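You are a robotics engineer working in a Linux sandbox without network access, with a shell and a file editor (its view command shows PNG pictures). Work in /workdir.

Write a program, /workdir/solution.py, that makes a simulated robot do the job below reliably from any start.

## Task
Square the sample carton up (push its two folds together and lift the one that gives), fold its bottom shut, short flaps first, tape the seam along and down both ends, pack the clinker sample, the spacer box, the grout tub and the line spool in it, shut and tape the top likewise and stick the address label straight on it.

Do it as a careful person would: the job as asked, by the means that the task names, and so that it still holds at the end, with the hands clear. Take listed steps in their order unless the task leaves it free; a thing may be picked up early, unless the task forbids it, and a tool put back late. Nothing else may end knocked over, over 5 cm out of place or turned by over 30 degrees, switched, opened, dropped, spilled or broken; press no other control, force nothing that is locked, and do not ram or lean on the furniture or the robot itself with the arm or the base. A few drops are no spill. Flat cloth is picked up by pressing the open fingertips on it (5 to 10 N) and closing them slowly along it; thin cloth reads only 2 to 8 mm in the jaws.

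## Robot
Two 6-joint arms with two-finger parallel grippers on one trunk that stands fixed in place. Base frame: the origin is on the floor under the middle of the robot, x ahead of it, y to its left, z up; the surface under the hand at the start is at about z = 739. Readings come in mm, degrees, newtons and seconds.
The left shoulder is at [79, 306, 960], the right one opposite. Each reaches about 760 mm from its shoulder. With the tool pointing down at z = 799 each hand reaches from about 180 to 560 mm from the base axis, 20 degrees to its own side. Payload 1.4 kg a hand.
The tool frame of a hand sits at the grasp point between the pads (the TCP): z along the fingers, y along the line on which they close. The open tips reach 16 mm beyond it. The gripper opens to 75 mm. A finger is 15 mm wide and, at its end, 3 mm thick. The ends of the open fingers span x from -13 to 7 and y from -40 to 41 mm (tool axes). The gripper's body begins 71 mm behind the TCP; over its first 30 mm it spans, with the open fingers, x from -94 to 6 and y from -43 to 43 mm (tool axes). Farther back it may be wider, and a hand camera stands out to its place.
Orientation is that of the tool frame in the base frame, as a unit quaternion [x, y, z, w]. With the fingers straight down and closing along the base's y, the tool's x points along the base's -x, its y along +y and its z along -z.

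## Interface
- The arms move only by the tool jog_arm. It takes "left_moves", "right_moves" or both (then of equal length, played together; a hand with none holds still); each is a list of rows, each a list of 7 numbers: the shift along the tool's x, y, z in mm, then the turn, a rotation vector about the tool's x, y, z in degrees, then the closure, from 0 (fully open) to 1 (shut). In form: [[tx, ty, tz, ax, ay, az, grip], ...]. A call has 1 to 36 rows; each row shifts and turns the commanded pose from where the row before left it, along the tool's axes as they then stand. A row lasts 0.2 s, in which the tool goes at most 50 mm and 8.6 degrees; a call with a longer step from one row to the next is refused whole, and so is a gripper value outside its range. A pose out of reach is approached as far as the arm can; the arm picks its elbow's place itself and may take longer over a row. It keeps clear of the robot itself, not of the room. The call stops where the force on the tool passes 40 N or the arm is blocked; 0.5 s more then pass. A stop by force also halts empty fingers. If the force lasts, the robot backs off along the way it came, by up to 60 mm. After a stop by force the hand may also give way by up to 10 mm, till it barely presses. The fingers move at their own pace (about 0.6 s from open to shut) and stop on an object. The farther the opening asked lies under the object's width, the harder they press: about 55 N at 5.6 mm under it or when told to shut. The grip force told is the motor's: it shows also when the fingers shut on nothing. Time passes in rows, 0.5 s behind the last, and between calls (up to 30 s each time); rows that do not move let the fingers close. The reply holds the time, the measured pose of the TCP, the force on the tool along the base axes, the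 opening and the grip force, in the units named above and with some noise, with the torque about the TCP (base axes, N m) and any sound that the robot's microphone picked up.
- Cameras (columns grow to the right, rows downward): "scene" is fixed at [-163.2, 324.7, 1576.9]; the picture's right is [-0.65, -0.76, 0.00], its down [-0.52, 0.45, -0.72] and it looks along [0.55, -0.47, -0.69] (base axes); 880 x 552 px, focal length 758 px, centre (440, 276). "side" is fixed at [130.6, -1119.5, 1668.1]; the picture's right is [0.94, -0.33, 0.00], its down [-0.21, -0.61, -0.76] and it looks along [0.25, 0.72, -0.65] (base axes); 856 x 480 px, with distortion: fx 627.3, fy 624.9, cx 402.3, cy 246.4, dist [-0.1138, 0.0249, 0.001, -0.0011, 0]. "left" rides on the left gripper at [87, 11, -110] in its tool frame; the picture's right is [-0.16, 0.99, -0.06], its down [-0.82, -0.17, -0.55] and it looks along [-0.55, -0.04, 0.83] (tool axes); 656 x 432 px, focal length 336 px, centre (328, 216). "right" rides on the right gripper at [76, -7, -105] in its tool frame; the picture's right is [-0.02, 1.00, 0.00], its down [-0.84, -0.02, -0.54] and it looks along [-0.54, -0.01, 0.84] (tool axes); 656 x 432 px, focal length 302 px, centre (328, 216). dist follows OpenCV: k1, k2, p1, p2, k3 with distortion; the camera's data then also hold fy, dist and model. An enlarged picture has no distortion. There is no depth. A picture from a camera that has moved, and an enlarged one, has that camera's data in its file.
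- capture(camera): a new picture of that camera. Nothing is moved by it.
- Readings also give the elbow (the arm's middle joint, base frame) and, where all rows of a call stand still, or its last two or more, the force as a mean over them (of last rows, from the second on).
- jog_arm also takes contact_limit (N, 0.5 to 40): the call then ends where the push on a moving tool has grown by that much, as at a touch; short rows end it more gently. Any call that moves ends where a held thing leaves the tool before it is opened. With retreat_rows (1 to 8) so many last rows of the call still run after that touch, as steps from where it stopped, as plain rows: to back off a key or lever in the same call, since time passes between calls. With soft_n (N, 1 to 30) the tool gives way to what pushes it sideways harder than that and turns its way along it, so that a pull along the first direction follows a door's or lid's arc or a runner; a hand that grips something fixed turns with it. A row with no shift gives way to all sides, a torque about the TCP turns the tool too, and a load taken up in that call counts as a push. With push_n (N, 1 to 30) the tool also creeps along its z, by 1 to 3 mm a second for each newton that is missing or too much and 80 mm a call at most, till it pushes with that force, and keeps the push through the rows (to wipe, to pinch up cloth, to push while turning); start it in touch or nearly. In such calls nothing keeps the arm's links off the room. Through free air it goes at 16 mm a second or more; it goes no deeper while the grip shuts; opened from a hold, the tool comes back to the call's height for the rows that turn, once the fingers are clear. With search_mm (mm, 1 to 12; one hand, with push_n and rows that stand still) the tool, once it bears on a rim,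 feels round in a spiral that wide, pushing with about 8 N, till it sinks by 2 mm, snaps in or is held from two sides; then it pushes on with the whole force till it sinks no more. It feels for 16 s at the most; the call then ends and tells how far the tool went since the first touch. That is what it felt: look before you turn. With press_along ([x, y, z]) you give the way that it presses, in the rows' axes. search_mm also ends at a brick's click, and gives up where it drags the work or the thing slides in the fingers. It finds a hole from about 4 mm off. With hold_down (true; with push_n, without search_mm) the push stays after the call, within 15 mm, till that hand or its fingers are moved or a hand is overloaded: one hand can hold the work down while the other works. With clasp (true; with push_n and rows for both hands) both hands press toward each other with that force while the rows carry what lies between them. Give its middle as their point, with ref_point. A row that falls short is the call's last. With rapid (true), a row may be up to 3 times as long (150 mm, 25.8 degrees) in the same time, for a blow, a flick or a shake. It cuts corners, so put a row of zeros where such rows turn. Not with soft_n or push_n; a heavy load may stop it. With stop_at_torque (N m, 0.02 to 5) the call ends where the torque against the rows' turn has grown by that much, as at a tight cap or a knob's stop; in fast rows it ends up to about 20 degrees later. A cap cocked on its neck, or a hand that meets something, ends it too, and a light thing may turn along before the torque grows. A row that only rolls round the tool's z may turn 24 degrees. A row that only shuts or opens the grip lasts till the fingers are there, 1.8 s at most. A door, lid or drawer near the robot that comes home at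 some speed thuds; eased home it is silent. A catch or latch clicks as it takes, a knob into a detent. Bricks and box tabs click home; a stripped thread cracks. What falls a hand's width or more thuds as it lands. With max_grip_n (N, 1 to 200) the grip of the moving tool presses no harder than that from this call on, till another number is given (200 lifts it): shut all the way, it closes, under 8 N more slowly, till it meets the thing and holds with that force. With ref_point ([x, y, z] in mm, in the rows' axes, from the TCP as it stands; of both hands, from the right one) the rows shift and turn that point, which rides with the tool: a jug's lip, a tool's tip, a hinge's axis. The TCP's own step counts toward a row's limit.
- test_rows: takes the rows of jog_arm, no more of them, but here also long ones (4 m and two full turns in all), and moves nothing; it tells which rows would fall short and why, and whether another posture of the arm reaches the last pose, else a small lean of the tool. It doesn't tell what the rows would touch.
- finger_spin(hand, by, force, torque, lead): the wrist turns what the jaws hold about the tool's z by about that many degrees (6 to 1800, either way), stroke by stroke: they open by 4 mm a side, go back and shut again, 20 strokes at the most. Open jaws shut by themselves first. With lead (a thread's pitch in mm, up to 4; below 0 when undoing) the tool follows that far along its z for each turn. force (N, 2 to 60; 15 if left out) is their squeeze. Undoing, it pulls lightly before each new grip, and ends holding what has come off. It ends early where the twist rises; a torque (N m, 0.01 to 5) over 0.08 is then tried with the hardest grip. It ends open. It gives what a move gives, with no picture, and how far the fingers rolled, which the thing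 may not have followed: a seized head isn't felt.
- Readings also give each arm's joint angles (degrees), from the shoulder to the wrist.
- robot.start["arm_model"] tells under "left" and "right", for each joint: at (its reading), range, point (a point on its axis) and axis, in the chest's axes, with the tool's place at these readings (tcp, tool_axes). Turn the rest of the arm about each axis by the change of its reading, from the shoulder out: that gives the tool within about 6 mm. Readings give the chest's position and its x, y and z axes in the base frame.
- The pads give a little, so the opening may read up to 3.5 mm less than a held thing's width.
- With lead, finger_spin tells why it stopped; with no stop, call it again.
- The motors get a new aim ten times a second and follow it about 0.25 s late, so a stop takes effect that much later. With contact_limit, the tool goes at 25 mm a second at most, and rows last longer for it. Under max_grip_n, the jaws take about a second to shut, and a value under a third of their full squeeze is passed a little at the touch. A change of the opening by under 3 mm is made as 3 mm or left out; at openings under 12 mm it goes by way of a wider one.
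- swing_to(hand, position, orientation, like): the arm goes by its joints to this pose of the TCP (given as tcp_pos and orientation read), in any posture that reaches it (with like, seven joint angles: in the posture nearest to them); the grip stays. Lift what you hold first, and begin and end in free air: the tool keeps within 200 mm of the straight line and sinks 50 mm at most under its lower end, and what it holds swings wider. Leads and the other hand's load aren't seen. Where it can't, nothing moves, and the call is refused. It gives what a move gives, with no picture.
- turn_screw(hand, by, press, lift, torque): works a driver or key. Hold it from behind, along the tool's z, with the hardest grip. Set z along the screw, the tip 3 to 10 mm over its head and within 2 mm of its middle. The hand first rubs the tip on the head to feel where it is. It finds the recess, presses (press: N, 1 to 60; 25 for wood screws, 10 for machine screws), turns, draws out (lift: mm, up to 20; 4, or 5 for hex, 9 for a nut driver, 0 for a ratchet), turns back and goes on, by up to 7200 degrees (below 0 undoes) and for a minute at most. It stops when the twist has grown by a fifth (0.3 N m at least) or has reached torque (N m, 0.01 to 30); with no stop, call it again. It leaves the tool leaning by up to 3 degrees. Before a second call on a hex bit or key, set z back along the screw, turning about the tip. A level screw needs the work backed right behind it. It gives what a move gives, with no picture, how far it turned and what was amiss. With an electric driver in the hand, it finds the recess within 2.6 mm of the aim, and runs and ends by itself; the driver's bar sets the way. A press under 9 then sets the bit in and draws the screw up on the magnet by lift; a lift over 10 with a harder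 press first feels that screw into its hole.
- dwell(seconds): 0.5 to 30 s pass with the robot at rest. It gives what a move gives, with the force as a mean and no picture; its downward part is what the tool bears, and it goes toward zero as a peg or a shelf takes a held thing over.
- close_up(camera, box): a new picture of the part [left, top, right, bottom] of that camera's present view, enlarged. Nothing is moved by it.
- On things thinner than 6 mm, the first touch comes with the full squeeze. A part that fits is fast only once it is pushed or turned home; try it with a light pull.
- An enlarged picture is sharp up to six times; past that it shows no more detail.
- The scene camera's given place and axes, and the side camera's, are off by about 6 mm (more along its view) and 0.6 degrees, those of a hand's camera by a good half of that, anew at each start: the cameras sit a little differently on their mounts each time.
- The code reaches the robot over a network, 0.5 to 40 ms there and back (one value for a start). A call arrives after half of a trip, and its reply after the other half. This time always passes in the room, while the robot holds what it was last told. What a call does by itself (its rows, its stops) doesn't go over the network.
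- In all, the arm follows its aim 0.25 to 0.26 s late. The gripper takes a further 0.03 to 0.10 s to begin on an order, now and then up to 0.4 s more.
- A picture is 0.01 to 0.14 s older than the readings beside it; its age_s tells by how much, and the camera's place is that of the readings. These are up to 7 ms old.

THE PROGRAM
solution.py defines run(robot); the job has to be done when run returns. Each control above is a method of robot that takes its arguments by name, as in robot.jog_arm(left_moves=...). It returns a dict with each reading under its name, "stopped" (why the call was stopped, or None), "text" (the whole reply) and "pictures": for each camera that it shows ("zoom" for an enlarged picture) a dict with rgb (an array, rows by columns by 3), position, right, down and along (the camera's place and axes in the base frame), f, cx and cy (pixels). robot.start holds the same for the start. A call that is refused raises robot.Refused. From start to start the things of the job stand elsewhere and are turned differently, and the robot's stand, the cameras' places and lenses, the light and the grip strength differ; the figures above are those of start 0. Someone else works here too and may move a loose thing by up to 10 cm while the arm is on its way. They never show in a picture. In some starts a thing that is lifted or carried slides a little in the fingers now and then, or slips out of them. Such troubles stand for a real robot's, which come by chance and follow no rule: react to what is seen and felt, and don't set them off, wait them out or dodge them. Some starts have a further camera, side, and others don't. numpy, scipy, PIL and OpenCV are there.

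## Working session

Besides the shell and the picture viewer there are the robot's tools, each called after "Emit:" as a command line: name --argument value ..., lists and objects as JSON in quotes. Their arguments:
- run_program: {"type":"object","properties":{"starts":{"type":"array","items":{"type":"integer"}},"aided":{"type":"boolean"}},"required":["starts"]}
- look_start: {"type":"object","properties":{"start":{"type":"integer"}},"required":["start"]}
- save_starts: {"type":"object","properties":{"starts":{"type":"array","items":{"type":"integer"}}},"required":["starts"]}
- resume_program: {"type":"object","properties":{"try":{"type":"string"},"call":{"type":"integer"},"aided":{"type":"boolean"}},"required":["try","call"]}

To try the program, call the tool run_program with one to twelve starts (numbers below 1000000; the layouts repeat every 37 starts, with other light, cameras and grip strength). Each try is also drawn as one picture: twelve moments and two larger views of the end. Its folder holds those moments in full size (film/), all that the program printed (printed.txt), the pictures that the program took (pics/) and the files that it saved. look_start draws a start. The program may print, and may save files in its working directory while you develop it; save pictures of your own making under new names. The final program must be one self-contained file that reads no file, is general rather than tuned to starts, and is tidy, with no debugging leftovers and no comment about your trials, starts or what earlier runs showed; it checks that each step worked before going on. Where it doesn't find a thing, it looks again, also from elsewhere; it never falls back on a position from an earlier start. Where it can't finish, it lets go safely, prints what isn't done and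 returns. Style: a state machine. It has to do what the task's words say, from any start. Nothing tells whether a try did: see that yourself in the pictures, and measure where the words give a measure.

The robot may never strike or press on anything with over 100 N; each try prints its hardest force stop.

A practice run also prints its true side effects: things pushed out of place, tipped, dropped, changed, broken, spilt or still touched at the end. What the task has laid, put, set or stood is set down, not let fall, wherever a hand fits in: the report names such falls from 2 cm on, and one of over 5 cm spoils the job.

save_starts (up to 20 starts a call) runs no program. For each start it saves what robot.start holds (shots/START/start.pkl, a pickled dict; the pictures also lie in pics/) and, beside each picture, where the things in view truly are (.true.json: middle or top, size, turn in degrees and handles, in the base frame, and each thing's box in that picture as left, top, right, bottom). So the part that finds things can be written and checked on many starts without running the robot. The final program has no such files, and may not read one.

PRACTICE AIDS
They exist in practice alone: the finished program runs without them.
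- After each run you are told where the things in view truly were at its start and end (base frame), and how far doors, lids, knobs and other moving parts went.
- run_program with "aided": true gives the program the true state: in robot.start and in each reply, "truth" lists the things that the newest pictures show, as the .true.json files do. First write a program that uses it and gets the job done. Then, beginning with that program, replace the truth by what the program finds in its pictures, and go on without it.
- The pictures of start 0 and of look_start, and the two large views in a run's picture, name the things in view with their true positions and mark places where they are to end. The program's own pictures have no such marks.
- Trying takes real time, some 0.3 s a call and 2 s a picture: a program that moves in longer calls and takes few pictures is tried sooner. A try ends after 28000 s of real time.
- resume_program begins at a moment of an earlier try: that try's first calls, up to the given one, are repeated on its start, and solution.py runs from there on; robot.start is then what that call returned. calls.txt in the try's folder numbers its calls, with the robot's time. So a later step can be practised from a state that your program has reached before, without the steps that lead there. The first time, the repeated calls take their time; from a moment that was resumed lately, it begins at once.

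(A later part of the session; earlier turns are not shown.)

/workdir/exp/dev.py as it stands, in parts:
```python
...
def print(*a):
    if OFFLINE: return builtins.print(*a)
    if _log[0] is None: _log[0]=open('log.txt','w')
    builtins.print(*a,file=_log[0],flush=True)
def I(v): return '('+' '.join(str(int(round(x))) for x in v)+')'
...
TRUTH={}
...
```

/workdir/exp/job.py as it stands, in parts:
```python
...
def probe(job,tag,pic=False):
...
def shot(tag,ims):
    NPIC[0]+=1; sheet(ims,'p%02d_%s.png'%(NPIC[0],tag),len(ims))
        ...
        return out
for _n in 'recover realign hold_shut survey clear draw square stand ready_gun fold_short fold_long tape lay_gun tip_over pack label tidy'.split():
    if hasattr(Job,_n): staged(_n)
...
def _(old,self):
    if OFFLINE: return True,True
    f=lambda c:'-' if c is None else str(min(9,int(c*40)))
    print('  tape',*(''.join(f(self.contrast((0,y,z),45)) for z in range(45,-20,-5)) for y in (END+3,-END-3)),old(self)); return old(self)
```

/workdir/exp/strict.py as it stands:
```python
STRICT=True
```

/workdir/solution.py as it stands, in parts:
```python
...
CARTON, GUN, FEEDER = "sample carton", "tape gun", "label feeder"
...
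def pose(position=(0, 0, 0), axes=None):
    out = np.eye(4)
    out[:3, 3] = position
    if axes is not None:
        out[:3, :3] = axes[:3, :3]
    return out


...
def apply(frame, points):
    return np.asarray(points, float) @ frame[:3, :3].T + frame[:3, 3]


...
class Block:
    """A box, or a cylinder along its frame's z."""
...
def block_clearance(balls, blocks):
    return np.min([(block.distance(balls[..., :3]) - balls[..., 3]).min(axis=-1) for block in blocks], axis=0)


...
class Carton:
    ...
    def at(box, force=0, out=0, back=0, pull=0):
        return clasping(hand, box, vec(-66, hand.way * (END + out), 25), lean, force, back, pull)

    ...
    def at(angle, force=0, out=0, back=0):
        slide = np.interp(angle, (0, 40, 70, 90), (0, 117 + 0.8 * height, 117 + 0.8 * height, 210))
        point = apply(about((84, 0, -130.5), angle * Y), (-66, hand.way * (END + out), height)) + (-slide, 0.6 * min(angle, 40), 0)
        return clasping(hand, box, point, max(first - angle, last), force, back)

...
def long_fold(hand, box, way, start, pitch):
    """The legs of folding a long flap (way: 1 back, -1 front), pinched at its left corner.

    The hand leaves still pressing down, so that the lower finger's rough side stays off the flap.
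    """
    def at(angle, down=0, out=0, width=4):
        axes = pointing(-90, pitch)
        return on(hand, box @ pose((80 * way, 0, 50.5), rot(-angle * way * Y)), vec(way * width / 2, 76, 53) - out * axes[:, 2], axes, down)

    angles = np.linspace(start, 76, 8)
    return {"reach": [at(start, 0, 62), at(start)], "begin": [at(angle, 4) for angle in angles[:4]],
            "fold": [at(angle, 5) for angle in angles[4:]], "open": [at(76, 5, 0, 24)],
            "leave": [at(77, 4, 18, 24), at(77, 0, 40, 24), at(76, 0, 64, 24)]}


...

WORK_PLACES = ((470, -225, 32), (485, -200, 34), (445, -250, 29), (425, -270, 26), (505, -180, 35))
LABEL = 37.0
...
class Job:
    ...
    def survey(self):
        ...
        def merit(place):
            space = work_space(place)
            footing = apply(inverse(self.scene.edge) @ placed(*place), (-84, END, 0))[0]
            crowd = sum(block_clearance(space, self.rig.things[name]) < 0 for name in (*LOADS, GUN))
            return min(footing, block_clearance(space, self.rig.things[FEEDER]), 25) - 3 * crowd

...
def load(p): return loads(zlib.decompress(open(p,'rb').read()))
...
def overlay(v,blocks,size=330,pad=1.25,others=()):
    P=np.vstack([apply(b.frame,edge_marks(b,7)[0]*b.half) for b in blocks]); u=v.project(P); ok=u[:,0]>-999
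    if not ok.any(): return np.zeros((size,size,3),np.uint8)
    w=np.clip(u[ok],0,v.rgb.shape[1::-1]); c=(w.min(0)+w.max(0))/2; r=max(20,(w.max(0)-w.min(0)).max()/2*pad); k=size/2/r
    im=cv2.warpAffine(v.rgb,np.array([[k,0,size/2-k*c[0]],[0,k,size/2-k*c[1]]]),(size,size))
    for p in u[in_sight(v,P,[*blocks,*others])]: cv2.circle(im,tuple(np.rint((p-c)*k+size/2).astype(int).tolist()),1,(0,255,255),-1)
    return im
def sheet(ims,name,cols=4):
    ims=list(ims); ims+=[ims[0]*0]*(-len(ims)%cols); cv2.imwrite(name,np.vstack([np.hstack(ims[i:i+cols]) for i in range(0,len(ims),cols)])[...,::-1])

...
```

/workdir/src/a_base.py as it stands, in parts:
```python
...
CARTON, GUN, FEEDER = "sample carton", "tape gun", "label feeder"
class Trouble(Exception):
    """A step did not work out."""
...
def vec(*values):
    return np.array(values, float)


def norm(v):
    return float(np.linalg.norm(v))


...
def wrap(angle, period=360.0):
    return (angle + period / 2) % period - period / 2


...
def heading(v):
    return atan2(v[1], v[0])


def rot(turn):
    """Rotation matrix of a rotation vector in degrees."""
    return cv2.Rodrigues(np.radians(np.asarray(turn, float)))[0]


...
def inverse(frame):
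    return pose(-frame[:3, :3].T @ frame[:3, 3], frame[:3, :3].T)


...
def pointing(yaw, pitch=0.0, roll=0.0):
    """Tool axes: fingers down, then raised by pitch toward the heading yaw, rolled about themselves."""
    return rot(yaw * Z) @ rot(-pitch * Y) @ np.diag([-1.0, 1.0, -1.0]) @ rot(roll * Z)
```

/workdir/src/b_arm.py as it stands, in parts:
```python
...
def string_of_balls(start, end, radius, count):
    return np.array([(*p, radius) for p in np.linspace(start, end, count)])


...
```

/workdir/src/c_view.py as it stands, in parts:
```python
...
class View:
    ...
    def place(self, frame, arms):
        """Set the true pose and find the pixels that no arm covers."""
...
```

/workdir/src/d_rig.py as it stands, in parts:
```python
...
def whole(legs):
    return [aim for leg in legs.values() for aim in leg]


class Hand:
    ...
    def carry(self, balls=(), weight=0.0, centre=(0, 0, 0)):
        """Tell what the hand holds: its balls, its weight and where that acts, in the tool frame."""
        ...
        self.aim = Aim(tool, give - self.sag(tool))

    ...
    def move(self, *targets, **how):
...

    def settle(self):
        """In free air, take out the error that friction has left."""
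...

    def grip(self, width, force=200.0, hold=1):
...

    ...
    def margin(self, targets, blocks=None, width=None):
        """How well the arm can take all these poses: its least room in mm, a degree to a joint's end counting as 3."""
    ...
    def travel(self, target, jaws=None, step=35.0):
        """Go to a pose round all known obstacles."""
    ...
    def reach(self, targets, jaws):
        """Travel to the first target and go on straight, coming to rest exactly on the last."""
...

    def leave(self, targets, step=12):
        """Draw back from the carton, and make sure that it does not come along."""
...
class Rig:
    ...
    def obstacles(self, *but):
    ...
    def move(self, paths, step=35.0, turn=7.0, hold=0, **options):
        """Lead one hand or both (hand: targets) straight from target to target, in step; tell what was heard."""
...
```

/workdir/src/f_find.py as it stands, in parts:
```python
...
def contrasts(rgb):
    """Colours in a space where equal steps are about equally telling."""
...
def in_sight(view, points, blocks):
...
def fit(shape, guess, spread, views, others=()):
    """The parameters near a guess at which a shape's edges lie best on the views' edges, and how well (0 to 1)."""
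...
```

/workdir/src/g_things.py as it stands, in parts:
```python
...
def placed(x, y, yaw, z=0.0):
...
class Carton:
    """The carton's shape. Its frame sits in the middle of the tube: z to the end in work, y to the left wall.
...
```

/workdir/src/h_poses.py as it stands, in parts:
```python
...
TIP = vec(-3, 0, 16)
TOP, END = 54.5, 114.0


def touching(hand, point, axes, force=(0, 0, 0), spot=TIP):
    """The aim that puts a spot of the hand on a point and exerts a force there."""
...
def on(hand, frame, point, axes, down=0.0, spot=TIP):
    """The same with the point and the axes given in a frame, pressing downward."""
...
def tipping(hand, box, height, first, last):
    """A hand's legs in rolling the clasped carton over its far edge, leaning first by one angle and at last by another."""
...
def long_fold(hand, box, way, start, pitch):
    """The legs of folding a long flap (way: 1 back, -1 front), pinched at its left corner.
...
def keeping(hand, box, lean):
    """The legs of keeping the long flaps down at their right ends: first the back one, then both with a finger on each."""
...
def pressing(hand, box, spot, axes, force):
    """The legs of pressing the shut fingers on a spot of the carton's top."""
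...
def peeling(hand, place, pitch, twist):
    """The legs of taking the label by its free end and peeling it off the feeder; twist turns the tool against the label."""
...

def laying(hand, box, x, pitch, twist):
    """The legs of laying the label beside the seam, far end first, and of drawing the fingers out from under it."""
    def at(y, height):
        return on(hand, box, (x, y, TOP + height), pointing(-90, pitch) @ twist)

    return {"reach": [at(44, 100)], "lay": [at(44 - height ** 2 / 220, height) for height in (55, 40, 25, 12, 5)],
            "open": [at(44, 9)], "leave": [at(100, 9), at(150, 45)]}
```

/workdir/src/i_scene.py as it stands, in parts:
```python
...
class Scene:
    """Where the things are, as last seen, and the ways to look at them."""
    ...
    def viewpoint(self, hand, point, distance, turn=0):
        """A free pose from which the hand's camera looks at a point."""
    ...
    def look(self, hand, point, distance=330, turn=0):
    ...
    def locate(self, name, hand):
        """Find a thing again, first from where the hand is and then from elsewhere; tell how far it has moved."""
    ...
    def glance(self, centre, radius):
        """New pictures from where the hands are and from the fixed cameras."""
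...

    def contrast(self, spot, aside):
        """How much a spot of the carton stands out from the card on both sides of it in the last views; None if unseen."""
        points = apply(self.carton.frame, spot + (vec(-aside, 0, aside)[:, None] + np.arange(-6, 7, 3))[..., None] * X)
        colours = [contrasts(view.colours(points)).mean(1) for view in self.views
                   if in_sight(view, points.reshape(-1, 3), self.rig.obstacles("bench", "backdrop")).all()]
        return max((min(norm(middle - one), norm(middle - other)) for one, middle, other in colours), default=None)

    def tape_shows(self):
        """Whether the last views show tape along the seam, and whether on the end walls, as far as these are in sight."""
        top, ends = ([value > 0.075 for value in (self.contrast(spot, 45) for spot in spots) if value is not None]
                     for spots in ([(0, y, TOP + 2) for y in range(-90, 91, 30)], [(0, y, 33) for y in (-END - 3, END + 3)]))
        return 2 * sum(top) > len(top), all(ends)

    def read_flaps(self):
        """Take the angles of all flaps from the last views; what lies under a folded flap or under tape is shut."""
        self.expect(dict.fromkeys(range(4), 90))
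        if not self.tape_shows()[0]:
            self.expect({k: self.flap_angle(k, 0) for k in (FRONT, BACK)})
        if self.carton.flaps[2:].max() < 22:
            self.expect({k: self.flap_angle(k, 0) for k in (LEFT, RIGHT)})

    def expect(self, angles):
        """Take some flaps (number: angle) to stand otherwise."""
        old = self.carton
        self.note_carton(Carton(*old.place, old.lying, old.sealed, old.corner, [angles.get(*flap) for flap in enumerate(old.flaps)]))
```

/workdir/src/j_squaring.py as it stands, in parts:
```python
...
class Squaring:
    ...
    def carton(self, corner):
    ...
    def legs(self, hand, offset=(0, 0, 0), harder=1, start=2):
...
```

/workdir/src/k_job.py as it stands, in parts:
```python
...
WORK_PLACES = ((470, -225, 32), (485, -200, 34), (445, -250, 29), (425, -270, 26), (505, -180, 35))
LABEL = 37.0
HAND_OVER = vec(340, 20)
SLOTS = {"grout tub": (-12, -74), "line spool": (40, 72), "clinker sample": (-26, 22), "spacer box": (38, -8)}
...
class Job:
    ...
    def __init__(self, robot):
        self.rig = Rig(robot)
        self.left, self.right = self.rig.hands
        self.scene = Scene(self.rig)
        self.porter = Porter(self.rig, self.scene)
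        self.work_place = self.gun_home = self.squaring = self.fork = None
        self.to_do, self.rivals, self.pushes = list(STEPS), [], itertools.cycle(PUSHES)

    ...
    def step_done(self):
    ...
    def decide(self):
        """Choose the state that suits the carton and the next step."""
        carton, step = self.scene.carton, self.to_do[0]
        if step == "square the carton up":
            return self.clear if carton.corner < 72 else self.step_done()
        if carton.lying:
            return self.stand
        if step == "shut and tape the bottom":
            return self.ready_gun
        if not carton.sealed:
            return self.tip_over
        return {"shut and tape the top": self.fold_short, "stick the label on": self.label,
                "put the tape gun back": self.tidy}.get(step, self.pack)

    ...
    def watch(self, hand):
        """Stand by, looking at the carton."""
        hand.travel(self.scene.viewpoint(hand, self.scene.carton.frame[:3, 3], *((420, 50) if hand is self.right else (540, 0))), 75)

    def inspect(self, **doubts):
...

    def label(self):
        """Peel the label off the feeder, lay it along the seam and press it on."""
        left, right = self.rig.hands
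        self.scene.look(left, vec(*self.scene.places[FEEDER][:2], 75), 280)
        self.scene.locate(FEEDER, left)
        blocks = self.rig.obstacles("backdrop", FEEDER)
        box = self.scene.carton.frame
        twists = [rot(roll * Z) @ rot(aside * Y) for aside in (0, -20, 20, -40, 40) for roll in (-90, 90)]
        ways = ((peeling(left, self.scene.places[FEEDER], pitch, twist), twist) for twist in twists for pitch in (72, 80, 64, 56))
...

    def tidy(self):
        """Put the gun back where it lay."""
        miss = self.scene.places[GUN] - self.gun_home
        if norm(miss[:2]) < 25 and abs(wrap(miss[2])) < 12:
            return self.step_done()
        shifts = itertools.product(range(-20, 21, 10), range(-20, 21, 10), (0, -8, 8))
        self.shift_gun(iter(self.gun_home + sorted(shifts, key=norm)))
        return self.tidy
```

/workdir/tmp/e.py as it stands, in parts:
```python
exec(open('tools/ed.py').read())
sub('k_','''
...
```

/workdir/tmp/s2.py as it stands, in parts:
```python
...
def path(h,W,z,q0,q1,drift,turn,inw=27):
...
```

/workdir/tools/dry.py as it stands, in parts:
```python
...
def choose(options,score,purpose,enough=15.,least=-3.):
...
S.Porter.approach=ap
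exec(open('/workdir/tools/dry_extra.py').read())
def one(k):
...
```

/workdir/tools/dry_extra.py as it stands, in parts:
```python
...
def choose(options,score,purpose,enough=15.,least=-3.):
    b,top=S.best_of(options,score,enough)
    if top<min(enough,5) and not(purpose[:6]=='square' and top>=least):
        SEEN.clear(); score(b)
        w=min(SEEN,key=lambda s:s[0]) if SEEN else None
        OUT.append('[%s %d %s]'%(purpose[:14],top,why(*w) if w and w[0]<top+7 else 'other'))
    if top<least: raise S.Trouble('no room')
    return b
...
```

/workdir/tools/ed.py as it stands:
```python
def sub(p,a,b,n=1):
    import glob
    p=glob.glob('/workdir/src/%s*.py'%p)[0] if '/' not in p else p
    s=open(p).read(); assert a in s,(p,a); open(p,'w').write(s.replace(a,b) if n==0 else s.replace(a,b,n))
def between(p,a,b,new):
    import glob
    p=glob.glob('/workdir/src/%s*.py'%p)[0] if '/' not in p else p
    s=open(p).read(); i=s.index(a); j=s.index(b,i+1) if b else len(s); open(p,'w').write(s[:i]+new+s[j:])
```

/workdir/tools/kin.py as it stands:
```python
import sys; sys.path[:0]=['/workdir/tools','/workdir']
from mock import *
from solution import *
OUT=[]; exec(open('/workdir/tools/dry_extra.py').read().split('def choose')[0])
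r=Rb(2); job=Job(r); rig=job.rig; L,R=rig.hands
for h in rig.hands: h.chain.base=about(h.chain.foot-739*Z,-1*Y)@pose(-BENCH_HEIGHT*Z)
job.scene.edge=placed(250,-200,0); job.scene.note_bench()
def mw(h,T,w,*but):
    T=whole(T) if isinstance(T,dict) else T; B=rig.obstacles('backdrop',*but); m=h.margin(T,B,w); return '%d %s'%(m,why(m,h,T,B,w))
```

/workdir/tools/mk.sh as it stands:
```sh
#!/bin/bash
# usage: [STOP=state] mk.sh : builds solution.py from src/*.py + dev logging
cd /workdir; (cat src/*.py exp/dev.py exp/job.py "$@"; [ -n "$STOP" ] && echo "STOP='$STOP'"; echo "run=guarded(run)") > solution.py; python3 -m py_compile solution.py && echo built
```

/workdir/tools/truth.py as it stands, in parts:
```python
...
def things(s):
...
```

```bash
cd /workdir && cat > tmp/h.py <<'E'
exec(open('tools/kin.py').read())
for W in ((425,-270,28),(445,-250,31),(470,-225,35),(500,-180,36)):
    b=Carton(*W,False,True).frame; print(W,'lfT',[mw(L,long_fold(L,b,k,0,p),40) for k in(1,-1) for p in (66,72,78,84,90)])
    b=Carton(*W,False,False).frame; print('  tip',[mw(L,tipping(L,b,34,*l),75) for l in ((80,0),(80,30),(80,42),(80,55),(90,55),(65,42))])
    print('  kp',[mw(R,keeping(R,b,l),45) for l in (0,8,16,24,32)])
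E
python3 tmp/h.py | sed "s/'//g"
```

```text
(425, -270, 28) lfT [3 l#13/14:arm-trunk, 0 l#13/14:arm-trunk, 0 l#13/14:arm-trunk, 0 l#13/14:j3, -103 l#13/14:j3, 34 l#0/14:cam-trunk, 28 l#0/14:cam-trunk, 22 l#13/14:j3, 5 l#13/14:j3, -102 l#13/14:j3]
  tip [-58 l#0/16:wrist-trunk, -58 l#0/16:wrist-trunk, -58 l#0/16:wrist-trunk, -58 l#0/16:wrist-trunk, -60 l#0/16:wrist-trunk, -17 l#0/16:cam-trunk]
  kp [-109 r#1/10:j3, 2 r#1/10:j3, 35 r#1/10:j3, 64 r#7/10:j3, 90 r#7/10:j3]
(445, -250, 31) lfT [5 l#13/14:arm-trunk, 2 l#13/14:arm-trunk, 3 l#13/14:arm-trunk, -100 l#13/14:j3, -104 l#13/14:j3, 42 l#0/14:cam-trunk, 37 l#13/14:j3, 18 l#13/14:j3, 1 l#13/14:j3, -104 l#13/14:j3]
  tip [-51 l#0/16:wrist-trunk, -51 l#0/16:wrist-trunk, -51 l#0/16:wrist-trunk, -51 l#0/16:wrist-trunk, -100 l#0/16:j4, -8 l#1/16:cam-trunk]
  kp [-121 r#1/10:far, -101 r#1/10:j3, 22 r#1/10:j3, 57 r#1/10:j3, 86 r#7/10:j3]
(470, -225, 35) lfT [10 l#13/14:arm-trunk, 8 l#13/14:arm-trunk, 9 l#13/14:arm-trunk, -101 l#13/14:j3, -101 l#13/14:j3, 53 l#0/14:cam-trunk, 33 l#13/14:j3, 14 l#13/14:j3, -100 l#13/14:j3, -100 l#13/14:j3]
  tip [-24 l#0/16:wrist-trunk, -24 l#0/16:wrist-trunk, -24 l#0/16:wrist-trunk, -24 l#0/16:wrist-trunk, -100 l#0/16:j4, -1 l#0/16:cam-trunk]
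  kp [-143 r#1/10:far, -120 r#1/10:far, -104 r#1/10:j3, 37 r#1/10:j3, 76 r#7/10:j3]
(500, -180, 36) lfT [22 l#13/14:arm-trunk, 13 l#13/14:j3, -100 l#13/14:j3, -100 l#13/14:j3, -103 l#13/14:j3, 57 l#13/14:j3, 33 l#13/14:j3, 12 l#13/14:j3, -102 l#13/14:j3, -103 l#13/14:j3]
  tip [17 l#0/16:cam-trunk, 17 l#0/16:cam-trunk, 17 l#0/16:cam-trunk, 17 l#0/16:cam-trunk, 4 l#0/16:j4, 18 l#0/16:cam-trunk]
  kp [-168 r#1/10:far, -143 r#1/10:far, -122 r#1/10:far, -106 r#1/10:far, 66 r#1/10:far]
```

```bash
cd /workdir && python3 - <<'E'
exec(open('tools/ed.py').read())
sub('h_',"at(76, 0, 64, 24)]}","at(72, 0, 56, 24)]}")
sub('k_',"(445, -250, 29), (425, -270, 26), (505, -180, 35))","(445, -250, 28))")
sub('k_',"return min(footing, block_clearance(space, self.rig.things[FEEDER]), 25) - 3 * crowd","return min(footing + 10, block_clearance(space, self.rig.things[FEEDER]), 20) - 3 * crowd")
E
tools/mk.sh exp/strict.py; cat src/f_find.py src/c_view.py; cat > tmp/h.py <<'E'
import sys,glob; sys.path[:0]=['/workdir']
from solution import *
d=load(sorted(glob.glob('runs/084_start13/p*.pkl'))[-2]); t=d['truth']['address label']; print(t)
b=[Block(pose(apply(d['gauge'],t['centre'])),(140,120,60))]
sheet([overlay(v,b,330,1.0,[Block(v.frame,(9,9,9))]) for v in d['views']],'tmp/m.jpg',len(d['views']))
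E
python3 tmp/h.py
```

```text
built


# ---------------------------------------------------------------- finding things

COLOURS = {  # hue, its tolerance, least and most saturation, least and most brightness
    "blue": (212, 30, 0.3, 1.2, 0.15, 1.2), "green": (135, 40, 0.3, 1.2, 0.1, 1.2),
    "yellow": (52, 14, 0.55, 1.2, 0.4, 1.2), "orange": (27, 15, 0.45, 1.2, 0.35, 1.2),
    "red": (0, 15, 0.55, 1.2, 0.3, 1.2), "brick": (355, 24, 0.25, 0.75, 0.15, 0.9),
    "white": (0, 999, -0.2, 0.28, 0.55, 1.2), "dark": (0, 999, -0.2, 0.45, -0.2, 0.48),
}


def likeness(rgb, colour):
    """How well pixels match a named colour, from 0 to 1."""
    hue, tolerance, *limits = COLOURS[colour]
    h, s, v = cv2.cvtColor(np.float32(rgb).reshape(-1, 1, 3) / 255, cv2.COLOR_RGB2HSV)[:, 0].T
    inside = np.min([s - limits[0], limits[1] - s, v - limits[2], limits[3] - v], axis=0)
    return (np.exp(-(wrap(h - hue) / tolerance) ** 4 / 2) * np.clip(0.5 + inside / 0.16, 0, 1)).reshape(rgb.shape[:-1])


def contrasts(rgb):
    """Colours in a space where equal steps are about equally telling."""
    mix = np.float32([[0.33, 0.33, 0.33], [1.4, -1.4, 0], [0.45, 0.45, -0.9]])
    return cv2.transform(cv2.log(np.float32(rgb).reshape(len(rgb), -1, 3) + 30), mix).reshape(rgb.shape)


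def edge_marks(block, spacing):
    """Points along a block's edges, in units of its half size, and the edges' directions there."""
    if block.rounding:
        angles = np.linspace(0, 360, max(8, int(8 * block.rounding / spacing)), endpoint=False)
        return np.array([[(cos(a), sin(a), z), (-sin(a), cos(a), 0)] for z in (-1, 1) for a in angles]).swapaxes(0, 1)
    marks = []
    for axis, half in enumerate(block.half):
        count = int(2 * half / spacing)
        marks += [[np.roll(((2 * k + 1) / count - 1, *corner), axis), np.roll(X, axis)]
                  for corner in itertools.product((-1, 1), repeat=2) for k in range(count)]
    return np.reshape(marks, (-1, 2, 3)).swapaxes(0, 1)


def from_above(views, height):
    """The bench at one height as seen from straight above: a grid of points and the views' median colour at each."""
    grid = bench_grid(height, 2)
    layers = np.full((len(views), *grid.shape), 999, np.int16)
    for layer, view in zip(layers, views):
        seen = view.shows(grid) & (view.scale(grid) < 2.4)
        layer[seen] = view.colours(grid)[seen]
    middle = np.maximum((layers < 999).sum(0) - 1, 0) // 2
    return grid, np.take_along_axis(np.sort(layers, axis=0), middle[None], 0)[0] % 999


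def scan(shape, sizes, yaws, views, allowed):
    """The likeliest places (x, y, yaw) of a shape, by the outline and the colours of its top."""
    blocks = shape(0, 0, 0, *sizes)
    tops = [np.abs(block.frame[2, :3]) @ block.half + block.frame[2, 3] for block in blocks]
    blocks = [block for block, top in zip(blocks, tops) if top > max(tops) - 14]
    grid, picture = from_above(views, max(tops) - 2)
    along_x, along_y = np.gradient(cv2.GaussianBlur(contrasts(picture), (0, 0), 0.8), axis=(0, 1))
    edges = ((along_x + 1j * along_y) ** 2).sum(2) / ((along_x ** 2 + along_y ** 2).sum(2) + 0.025 ** 2)
    edges = [cv2.GaussianBlur(np.float32(part), (0, 0), 1.5) for part in (edges.real, edges.imag)]
    outline, directions, patches = [], [], []
    for block in blocks:
        marks, along = edge_marks(block, 3)
        up = marks @ block.frame[2, :3] > 0.95
        outline.append(apply(block.frame, marks[up] * block.half))
        directions.append(along[up] @ block.frame[:2, :3].T @ (1, 1j))
        if block.colour:
            patches.append((apply(block.frame, 0.83 * marks[up] * block.half), likeness(picture, block.colour)))

    def gathered(field, points, weights, yaw):
        cells = np.rint(points @ rot(yaw * Z)[:2].T / 2).astype(int)
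        reach = np.abs(cells).max()
        kernel = np.zeros((2 * reach + 1, 2 * reach + 1), np.float32)
        np.add.at(kernel, tuple((cells + reach).T), weights / len(points))
        return cv2.filter2D(np.float32(field), -1, kernel, borderType=cv2.BORDER_CONSTANT)

    scores = []
    for yaw in yaws:
        across = -(np.concatenate(directions) * complex(cos(yaw), sin(yaw))) ** 2
        score = sum(gathered(part, np.vstack(outline), weights, yaw) for part, weights in zip(edges, (across.real, across.imag)))
        for points, field in patches:
            score *= 0.05 + gathered(field, points, 1.0, yaw)
        scores.append(score)
    best, places = np.max(scores, axis=0) * allowed(grid), []
    least = 0.6 * best.max()
    while len(places) < 3 and best.max() > least:
        cell = np.unravel_index(best.argmax(), best.shape)
        places.append((*grid[cell][:2], yaws[np.argmax([score[cell] for score in scores])]))
        best[np.linalg.norm(grid - grid[cell], axis=2) < 25] = 0
    return places


def in_sight(view, points, blocks):
    seen = view.shows(points)
    for block in blocks:
        seen &= ~block.hides(points, view.frame[:3, 3])
    return seen


def edge_profiles(view, pixels, along, across, reach):
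    """For each pixel, how clearly an edge of its direction shows at each step across it, from 0 to 1."""
    steps = np.arange(-reach - 1, reach + 2, dtype=np.float32)[:, None]
    lines = np.float32(pixels)[:, None] + steps * np.float32(across)[:, None]
    changes = []
    for offset in (-4, -2, 0, 2, 4):
        colours = contrasts(sample(view.rgb, lines + offset * np.float32(along)[:, None]))
        changes.append(colours[:, 2:] - colours[:, :-2])
    strength = np.sqrt((np.mean(changes, axis=0) ** 2).sum(2))
    peaks = (strength == ndimage.maximum_filter1d(strength, 3)) * sample(view.open, lines[:, 1:-1], cv2.INTER_NEAREST)
    doubt = 0.025 ** 2 + 4 * np.median(strength, axis=1, keepdims=True) ** 2 + 3 * np.var(changes, axis=0).sum(2)
    return peaks * strength ** 2 / (strength ** 2 + doubt)


def fit(shape, guess, spread, views, others=()):
    """The parameters near a guess at which a shape's edges lie best on the views' edges, and how well (0 to 1)."""
    random = np.random.default_rng(0)
    guess, spread = np.asarray(guess, float), np.asarray(spread, float)
    free = np.diag(spread)[spread > 0]
    marks = [edge_marks(block, 16) for block in shape(*guess)]

    def points_at(x):
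        return np.vstack([apply(block.frame, mark[0] * block.half) for block, mark in zip(shape(*(guess + x @ free)), marks)])

    x, scatter, quality = np.zeros(len(free)), np.eye(len(free)), 0.0
    for _ in range(3):
        blocks, points = shape(*(guess + x @ free)), points_at(x)
        directions = np.vstack([mark[1] @ block.frame[:3, :3].T for block, mark in zip(blocks, marks)])
        moved = np.array([points + directions] + [points_at(x + 0.01 * e) for e in np.eye(len(x))])
        parts = []
        for view in views:
            pixels = view.project(points)
            shifts = view.project(moved) - pixels
            seen = in_sight(view, points, [*blocks, *others]) & (np.linalg.norm(shifts[0], axis=1) * view.scale(points) > 0.3)
            if seen.any():
                step = np.maximum(1, 0.8 / view.scale(points[seen]))[:, None]
                along = unit(shifts[0, seen])
                across = along[:, ::-1] * (1, -1)
                parts.append(((view, pixels[seen], along * step, across * step), (shifts[1:, seen] * across / step).sum(2) / 0.01))
        if not parts:
            break
        slopes = np.hstack([part[1] for part in parts])
        reach = int(np.clip(2.5 * np.linalg.norm(scatter @ slopes, axis=0).max(), 14, 60))
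        profiles = np.vstack([edge_profiles(*part[0], reach) for part in parts])
        middles = np.arange(len(profiles)) * profiles.shape[1] + reach
        shift, scatter = np.zeros(len(x)), np.vstack([scatter, 0.15 * np.eye(len(x))])
        for _ in range(7):
            width = 2 * int(np.clip(0.35 * np.linalg.norm(scatter @ slopes, axis=0).mean(), 1, 6)) + 1
            soft = ndimage.uniform_filter1d(ndimage.maximum_filter1d(profiles, width), width)
            soft[:, [0, -1]] = 0
            trials = shift + random.normal(size=(400, len(scatter))) @ scatter
            offsets = np.clip(np.rint(trials @ slopes), -reach, reach).astype(int)
            hits = soft.ravel()[middles + offsets].sum(1)
            best = trials[np.argsort(((x + trials) ** 2).sum(1) - hits)[:30]]
            shift, quality = best.mean(0), hits.max() / (len(profiles) + 5)
            scatter = 1.2 * (best - shift) / math.sqrt(len(best))
        x += shift
    return guess + x @ free, quality


# ---------------------------------------------------------------- pictures

def camera_pose(picture):
    axes = np.column_stack([picture["right"], picture["down"], picture["along"]])
    return pose(picture["position"], Rotation.from_matrix(axes).as_matrix())


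class View:
    """A picture without distortion, with its camera's pose as told and as it truly is."""

    def __init__(self, camera, picture, frame, arms):
        self.camera, self.told = camera, camera_pose(picture)
        self.rgb, self.f, self.centre = np.asarray(picture["rgb"]), picture["f"], vec(picture["cx"], picture["cy"]) - 0.5
        if picture.get("dist") is not None:
            lens, plain = (np.array([[self.f, 0, self.centre[0]], [0, fy, self.centre[1]], [0, 0, 1]])
                           for fy in (picture.get("fy", self.f), self.f))
            self.rgb = cv2.undistort(self.rgb, lens, np.array(picture["dist"], float), None, plain)
        self.place(frame, arms)

    def project(self, points):
        local = (points - self.frame[:3, 3]) @ self.frame[:3, :3]
        depth = local[..., 2:]
        return np.where(depth > 20, self.centre + self.f * local[..., :2] / np.maximum(depth, 20), -1000.0)

    def place(self, frame, arms):
        """Set the true pose and find the pixels that no arm covers."""
        self.frame = frame
        covered = np.zeros(self.rgb.shape[:2], np.uint8)
        ring = np.array([(cos(a), sin(a), 0) for a in range(0, 360, 30)])
        for part in arms:
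            for *centre, radius in carried(inverse(self.frame), part):
                if norm(centre) > radius + 25 and centre[2] > 0:
                    rim = centre + (radius + 9) * ring @ axes_zx(centre, X + 0.1 * Y).T
                    pixels = self.centre + self.f * rim[:, :2] / np.maximum(rim[:, 2:], 3)
                    cv2.fillConvexPoly(covered, cv2.convexHull(pixels.astype(np.int32)), 1)
        covered[:3] = covered[-3:] = covered[:, :3] = covered[:, -3:] = 1
        self.open = 1 - covered

    def frames(self, point):
        return (np.abs(self.project(point) / self.rgb.shape[1::-1] - 0.5) < 0.55).all()

    def shows(self, points):
        return sample(self.open, self.project(points), cv2.INTER_NEAREST) > 0

    def colours(self, points):
        return sample(self.rgb, self.project(points))

    def scale(self, points):
        """Millimetres that a pixel covers at these points."""
        return np.maximum((points - self.frame[:3, 3]) @ self.frame[:3, 2], 20) / self.f


def sample(image, pixels, how=cv2.INTER_LINEAR):
    grid = np.asarray(pixels, np.float32).reshape(len(pixels), -1, 2)
    return cv2.remap(image, grid, None, how, borderMode=cv2.BORDER_REPLICATE).reshape(pixels.shape[:-1] + image.shape[2:])


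def bench_grid(height, pitch):
    """Points over the whole bench at one height; rows run along x, columns along y."""
    x, y = np.meshgrid(np.arange(170, 800, pitch), np.arange(-900, 460, pitch), indexing="ij")
    return np.dstack([x, y, np.full(x.shape, float(height))])
{'name': 'address label', 'centre': [616.0, 129.0, 920.0], 'size': [76.0, 114.0, 0.0], 'yaw': -102.0, 'tilt': 33, 'foot_top_z': [892.0, 949.0]}
```

View /workdir/tmp/m.jpg

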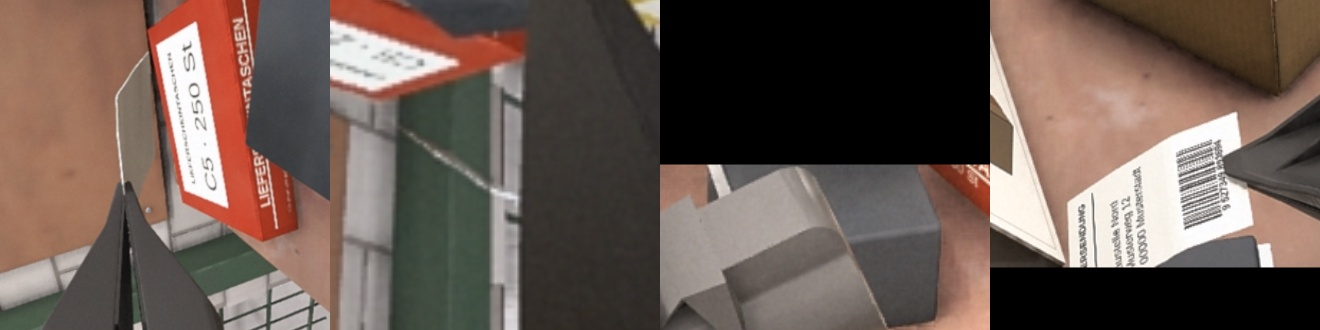

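```bash
cd /workdir && python3 - <<'E'
exec(open('tools/ed.py').read())
between('k_',"    def label(self):","    def tidy(self):",'''    def peel_label(self):
        """Peel the label off the feeder, held so that it can be laid along the seam."""
        left, box = self.left, self.scene.carton.frame
        self.scene.look(left, vec(*self.scene.places[FEEDER][:2], 75), 280)
        self.scene.locate(FEEDER, left)
        twists = [rot(roll * Z) @ rot(aside * Y) for aside in (0, -20, 20, -40, 40) for roll in (-90, 90)]
        ways = ((peeling(left, self.scene.places[FEEDER], pitch, twist), twist) for twist in twists for pitch in (72, 80, 64, 56))

        def score(way):
            return min(left.margin(whole(way[0]), self.rig.obstacles("backdrop", FEEDER), 26),
                       left.margin(whole(laying(left, box, 64, way[1])), self.rig.obstacles("backdrop", CARTON), 0))

        legs, self.twist = choose(ways, score, "take the label", 10)
        left.reach(legs["reach"], 26)
        left.grip(0, hold=3)
        left.carry(string_of_balls(30 * Z, 110 * Z, 35, 3))
        left.move(*legs["peel"], step=6)
        return self.stick_label

    def stick_label(self):
        """Lay the label beside the seam, hold it down while the left hand draws out, and dab it on."""
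        left, right = self.rig.hands
        box = self.scene.carton.frame
        left.travel(laying(left, box, 64, self.twist)["reach"][0], step=20)
        left.carry()
        left.settle()
        self.scene.views = self.scene.glance(box[:3, 3], 260)
        held = self.scene.label_place(box @ HELD_LABEL, (5, 5, 5, 5, 2, 4))
        spot = box @ placed(*LABEL, -held[2]) @ pose(-vec(*held[:2], 0))
        lay = left.choose((laying(left, spot, pitch, self.twist) for pitch in (64, 58, 70)), "lay the label")
        left.move(*lay["reach"], *lay["lay"], step=6)
        left.settle()
        probe(self, 'laid', True)
        axes = choose((pointing(yaw, pitch, roll) for pitch in (20, 35) for yaw in (50, 0, 90) for roll in (50, 0, -50)),
                      lambda axes: right.margin(whole(pressing(right, box, LABEL, axes, 0)), self.rig.obstacles("backdrop", CARTON), 0),
                      "press the label")
        press = pressing(right, box, (LABEL[0], -20), axes, 12)
        right.reach(press["reach"], 0)
        right.move(*press["press"], step=8)
        left.jaws = 15
        left.move(*lay["open"], hold=3)
        left.leave(lay["leave"], 7)
        self.watch(left)
        right.move(*press["leave"], step=12)
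        for y in range(-50, 51, 20):
            right.move(*whole(pressing(right, box, (LABEL[0], y), axes, 6)), step=14)
        box = self.inspect().frame
        if not self.scene.label_shows():
            raise Trouble("the label is not on the carton")
        skew = self.scene.label_place(box @ pose((*LABEL, TOP + 1)), (8, 8, 0, 0, 0, 4))[2]
        if abs(skew) > 8:
            print(f"The label lies {abs(skew):.0f} degrees askew.")
        return self.step_done()

''')
sub('k_','LABEL = 37.0\n','')
sub('k_','''        return {"shut and tape the top": self.fold_short, "stick the label on": self.label,
                "put the tape gun back": self.tidy}.get(step, self.pack)''','''        if step == "stick the label on":
            return self.stick_label if len(self.left.load) else self.peel_label
        return {"shut and tape the top": self.fold_short, "put the tape gun back": self.tidy}.get(step, self.pack)''')
sub('k_',"self.squaring = self.fork = None","self.squaring = self.fork = self.twist = None")
sub('k_',"""        hand.travel(self.scene.viewpoint(hand, self.scene.carton.frame[:3, 3], *((420, 50) if hand is self.right else (540, 0))), 75)""",
"""        post = self.scene.viewpoint(hand, self.scene.carton.frame[:3, 3], *((420, 50) if hand is self.right else (540, 0)))
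        hand.travel(post, None if len(hand.load) else 75)""")
sub('h_',"TOP, END = 54.5, 114.0\n","TOP, END = 54.5, 114.0\nLABEL = (-37.0, 0.0)\nHELD_LABEL = pose((LABEL[0], 9, TOP + 74), rot(40 * X))\n")
sub('h_',"def laying(hand, box, x, pitch, twist):","def laying(hand, box, pitch, twist):")
sub('h_',"return on(hand, box, (x, y, TOP + height), pointing(-90, pitch) @ twist)","return on(hand, box, (LABEL[0], y, TOP + height), pointing(-90, pitch) @ twist)")
sub('k_',"spot = box @ placed(*LABEL, -held[2]) @ pose(-vec(*held[:2], 0))","spot = box @ placed(*LABEL, -held[2]) @ pose(-held[0] * X)")
between('i_',"    def contrast(self","    def read_flaps",'''    def contrast(self, spot, aside):
        """How much a spot of the carton stands out from the card on both sides of it in the last views; None if unseen."""
        points = apply(self.carton.frame, np.outer((-1, 0, 1), aside)[:, None] + np.outer(range(-6, 7, 3), X) + spot)
        colours = [contrasts(view.colours(points)).mean(1) for view in self.views
                   if in_sight(view, points.reshape(-1, 3), self.rig.obstacles("bench", "backdrop")).all()]
        return max((min(norm(middle - one), norm(middle - other)) for one, middle, other in colours), default=None)

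    def covered(self, spots, aside):
        """For each of the spots that is in sight, whether something other than card shows there."""
        return [value > 0.075 for value in (self.contrast(spot, aside) for spot in spots) if value is not None]

    def tape_shows(self):
        """Whether the last views show tape along the seam, and whether on the end walls, as far as these are in sight."""
        top = self.covered([(0, y, TOP + 2) for y in range(-90, 91, 30)], 45 * X)
        return 2 * sum(top) > len(top), all(self.covered([(0, y, 28) for y in (-END - 3, END + 3)], 45 * X))

    def label_shows(self):
        return any(self.covered([(x, y, TOP + 2) for x in (-40, -55) for y in (-20, 0, 20)], 85 * Y))

    def label_place(self, expected, spread):
        """The label's middle and turn (x, y, yaw) on the carton, as the last views show it near a pose."""
        def blocks(*miss):
            return [Block(expected @ pose(miss[:3], rot(miss[3:])), (76, 114, 1))]

        miss, quality = fit(blocks, np.zeros(6), spread, self.views)
        seen_label(self, expected, miss, quality, blocks(*miss))
        miss *= quality > 0.3
        return vec(*(inverse(self.carton.frame) @ blocks(*miss)[0].frame)[:2, 3], miss[5])

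''')
p='/workdir/exp/job.py'
sub(p,"self.contrast((0,y,z),45)","self.contrast((0,y,z),45*X)")
sub(p,"pack label tidy","pack peel_label stick_label tidy")
open(p,'a').write('''
def seen_label(scene,expected,miss,q,blocks):
    t=TRUTH.get('address label'); s=t and I(apply(inverse(expected)@GAUGE[0],t['centre']))+' yaw %d tilt %s'%(wrap(t['yaw']+heading(GAUGE[0][:3,0])-scene.carton.place[2],180),t.get('tilt'))
    print('  label',I(miss),'q%.2f'%q,'true',s); shot('label',[overlay(v,blocks,260) for v in scene.views])
''')
open('/workdir/tools/dry_extra.py','a').write('''
S.Scene.label_shows=lambda s:True; S.Scene.label_place=lambda s,*a:S.vec(*S.LABEL,0)
''')
E
tools/mk.sh exp/strict.py; (timeout 1500 python3 tools/dry.py > tmp/dry.txt 2>&1 &) ; sleep 570; cut -c1-230 tmp/dry.txt
```

```text
built
```

```bash
cd /workdir && for i in $(seq 55); do pgrep -f tools/dry.py >/dev/null || break; sleep 10; done; sed 's/sq [-0-9/]* [-0-9/]*//; s/ n[0-9]* / /' tmp/dry.txt | cut -c1-230
```

```text
0 45s W2 (54 26 -23)  R:gun R:tub [7] R:spo [7] R:sam [4] R:box R:gun
1 41s W1  R:gun R:gun R:gun R:tub L:spo [7] R:spo L:sam [2] R:sam [5] R:box R:gun R:gun
2 47s W0 (-19 7 -16) L:spo  R:gun R:tub [6] R:spo [4] R:sam [3] R:box R:gun
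3 44s W0 (-28 -8 8) [6] R:box  R:gun R:tub L:spo [7] R:spo [2] R:sam [6] R:box R:gun
4 54s W0 (67 -16 -8) R:gun  R:gun L:tub R:tub L:spo [6] R:spo [4] R:sam L:box [6] R:box R:gun R:gun
5 69s W0  L:sam R:box R:gun R:gun R:tub [4] R:spo [4] R:sam [4] R:box R:gun R:gun
6 61s W0 (-9 -4 3) L:tub R:gun  R:gun R:gun R:tub [6] R:spo [4] R:sam [2] R:box R:gun R:gun
7 47s W2  L:sam R:gun R:gun R:tub L:spo [4] R:spo [1] R:sam [3] R:box R:gun R:gun
8 48s W0  L:tub R:gun [7] R:tub [2] R:spo [2] R:sam [4] R:box R:gun
9 58s W0  L:box R:gun R:gun R:gun R:tub [4] R:spo [4] R:sam [3] R:box R:gun R:gun
10 53s W0 (13 -23 18)  R:gun R:gun L:tub R:tub L:spo [5] R:spo L:sam [4] R:sam [3] R:box R:gun R:gun
11 50s W2 (-53 7 0) L:sam R:box  R:gun R:tub [6] R:spo [4] R:sam [5] R:box R:gun
12 53s W0 (40 -27 11) L:box  R:gun R:gun R:tub [3] R:spo [2] R:sam L:box [3] R:box R:gun R:gun
13 43s W0  R:gun R:gun R:tub R:spo [4] R:sam L:box [4] R:box R:gun R:gun
14 43s W0  L:sam R:gun R:gun R:tub [1] R:spo [4] R:sam L:box [2] R:box R:gun R:gun
15 75s W0 (-29 -34 -8) L:box R:gun  R:gun R:gun R:tub [5] R:spo L:sam [4] R:sam [4] R:box R:gun R:gun
16 70s W0 (-28 -17 0) L:box R:gun  R:gun R:tub L:spo [5] R:spo [4] R:sam [6] R:box R:gun R:gun
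17 59s W1 (4 -1 16) L:box (-16 -21 0)  R:gun [4] R:tub L:spo [7] R:spo L:sam [2] R:sam L:box [4] R:box R:gun
18 60s W0 (-3 -81 0) R:gun  R:gun R:gun R:tub [6] R:spo [2] R:sam L:box [3] R:box R:gun R:gun
19 58s W1 (-30 -54 21) R:gun  R:gun R:tub [1] R:spo [2] R:sam [5] R:box R:gun R:gun
20 58s W1 (-9 40 0) L:tub L:sam  R:gun R:gun R:tub L:spo [7] R:spo L:sam [0] R:sam L:box [4] R:box R:gun R:gun
21 52s W1 (1 -18 0) R:gun  R:gun R:tub L:spo [6] R:spo L:sam [2] R:sam L:box [3] R:box R:gun R:gun
22 41s W2  R:gun R:gun [6] R:tub [2] R:spo [4] R:sam [6] R:box R:gun R:gun
23 49s W1  R:gun R:gun R:gun R:tub L:spo [5] R:spo [2] R:sam L:box [2] R:box R:gun R:gun
24 70s W1 (1 46 0) L:sam  R:gun R:gun [4] R:tub [4] R:spo [1] R:sam L:box [4] R:box R:gun R:gun
25 59s W1 (2 -45 0) R:gun  R:gun R:gun R:tub [7] R:spo [2] R:sam L:box [5] R:box R:gun R:gun
26 52s W1 (41 2 0) R:gun  R:gun R:gun R:tub L:spo [5] R:spo [1] R:sam L:box [2] R:box R:gun R:gun
27 49s W0 (24 -27 -5) R:gun  R:gun R:tub L:spo [7] R:spo [4] R:sam L:box [4] R:box R:gun R:gun
28 46s W0 (-9 -31 0)  R:gun R:gun R:tub [5] R:spo L:sam [1] R:sam L:box [4] R:box R:gun R:gun
29 60s W0 (-1 43 0) L:sam L:spo  R:gun R:gun R:tub [3] R:spo [4] R:sam [1] R:box R:gun R:gun
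multiprocessing.pool.RemoteTraceback: 
"""
Traceback (most recent call last):
  File "/workdir/tools/dry.py", line 47, in one
    try: S.run(r)
         ~~~~~^^^
  File "/workdir/solution.py", line 2346, in run
    try: f(robot)
         ~^^^^^^^
  File "/workdir/solution.py", line 2458, in run
    try: JOB.run()
         ~~~~~~~^^
  File "/workdir/solution.py", line 1802, in run
    state = state()
  File "/workdir/solution.py", line 2413, in <lambda>
    old=getattr(cls,name); new=functools.wraps(old)(lambda *a,**k:f(old,*a,**k)); setattr(cls,name,new)
                                                                  ~^^^^^^^^^^^^
  File "/workdir/solution.py", line 2441, in _
    try: out=old(self)
             ~~~^^^^^^
  File "/workdir/solution.py", line 1940, in clear
    self.squaring = self.plan_squaring()
                    ~~~~~~~~~~~~~~~~~~^^
  File "<string>", line 27, in ps
  File "/workdir/solution.py", line 1935, in plan_squaring
    return choose(itertools.islice(plans(), 15), lambda plan: -len(set(self.in_the_way(plan.space)) - set(going)),
  File "<string>", line 18, in choose
  File "/workdir/solution.py", line 1935, in <lambda>
    return choose(itertools.islice(plans(), 15), lambda plan: -len(set(self.in_the_way(plan.space)) - set(going)),
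                                                                                       ^^^^^^^^^^
AttributeError: 'NoneType' object has no attribute 'space'
"""

The above exception was the direct cause of the following exception:

Traceback (most recent call last):
  File "/workdir/tools/dry.py", line 52, in <module>
    for o in (Pool(2).imap(one,ks) if len(ks)>1 else map(one,ks)): print(o)
              ^^^^^^^^^^^^^^^^^^^^^^^^^^^^^^^^^^^^^^^^^^^^^^^^^^
AttributeError: 'NoneType' object has no attribute 'space'
```

```bash
cd /workdir && sed -i "s/    if top<min(enough,5) and not(/    if b is not None and top<min(enough,5) and not(/" tools/dry_extra.py && tools/mk.sh && cp solution.py tmp/sol_a.py && (timeout 900 python3 -u tools/dry.py 30 31 32 33 34 35 36 > tmp/dry.txt 2>&1 &); cat > tools/sum.sh <<'E'
#!/bin/bash
# brief of the last run_program call: troubles and checks only
cd /workdir; n=${1:-$(ls runs | tail -1 | cut -d_ -f1)}; for d in runs/${n}_*; do echo "== $d"; grep -E '^  at |Trouble|Not done|carton is packed|>> #|Error|^  (tape|label|put) |REALIGN' $d/log.txt | sed 's/Trouble in trying to /! /; s/  put \([a-z]*\) [a-z]*/ \1/; s/ yaw / /' | cut -c1-170 | awk '/^ [a-z]/{printf "%s",$0;next}{print}'; done
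E
chmod +x tools/sum.sh
```

```text
built
```

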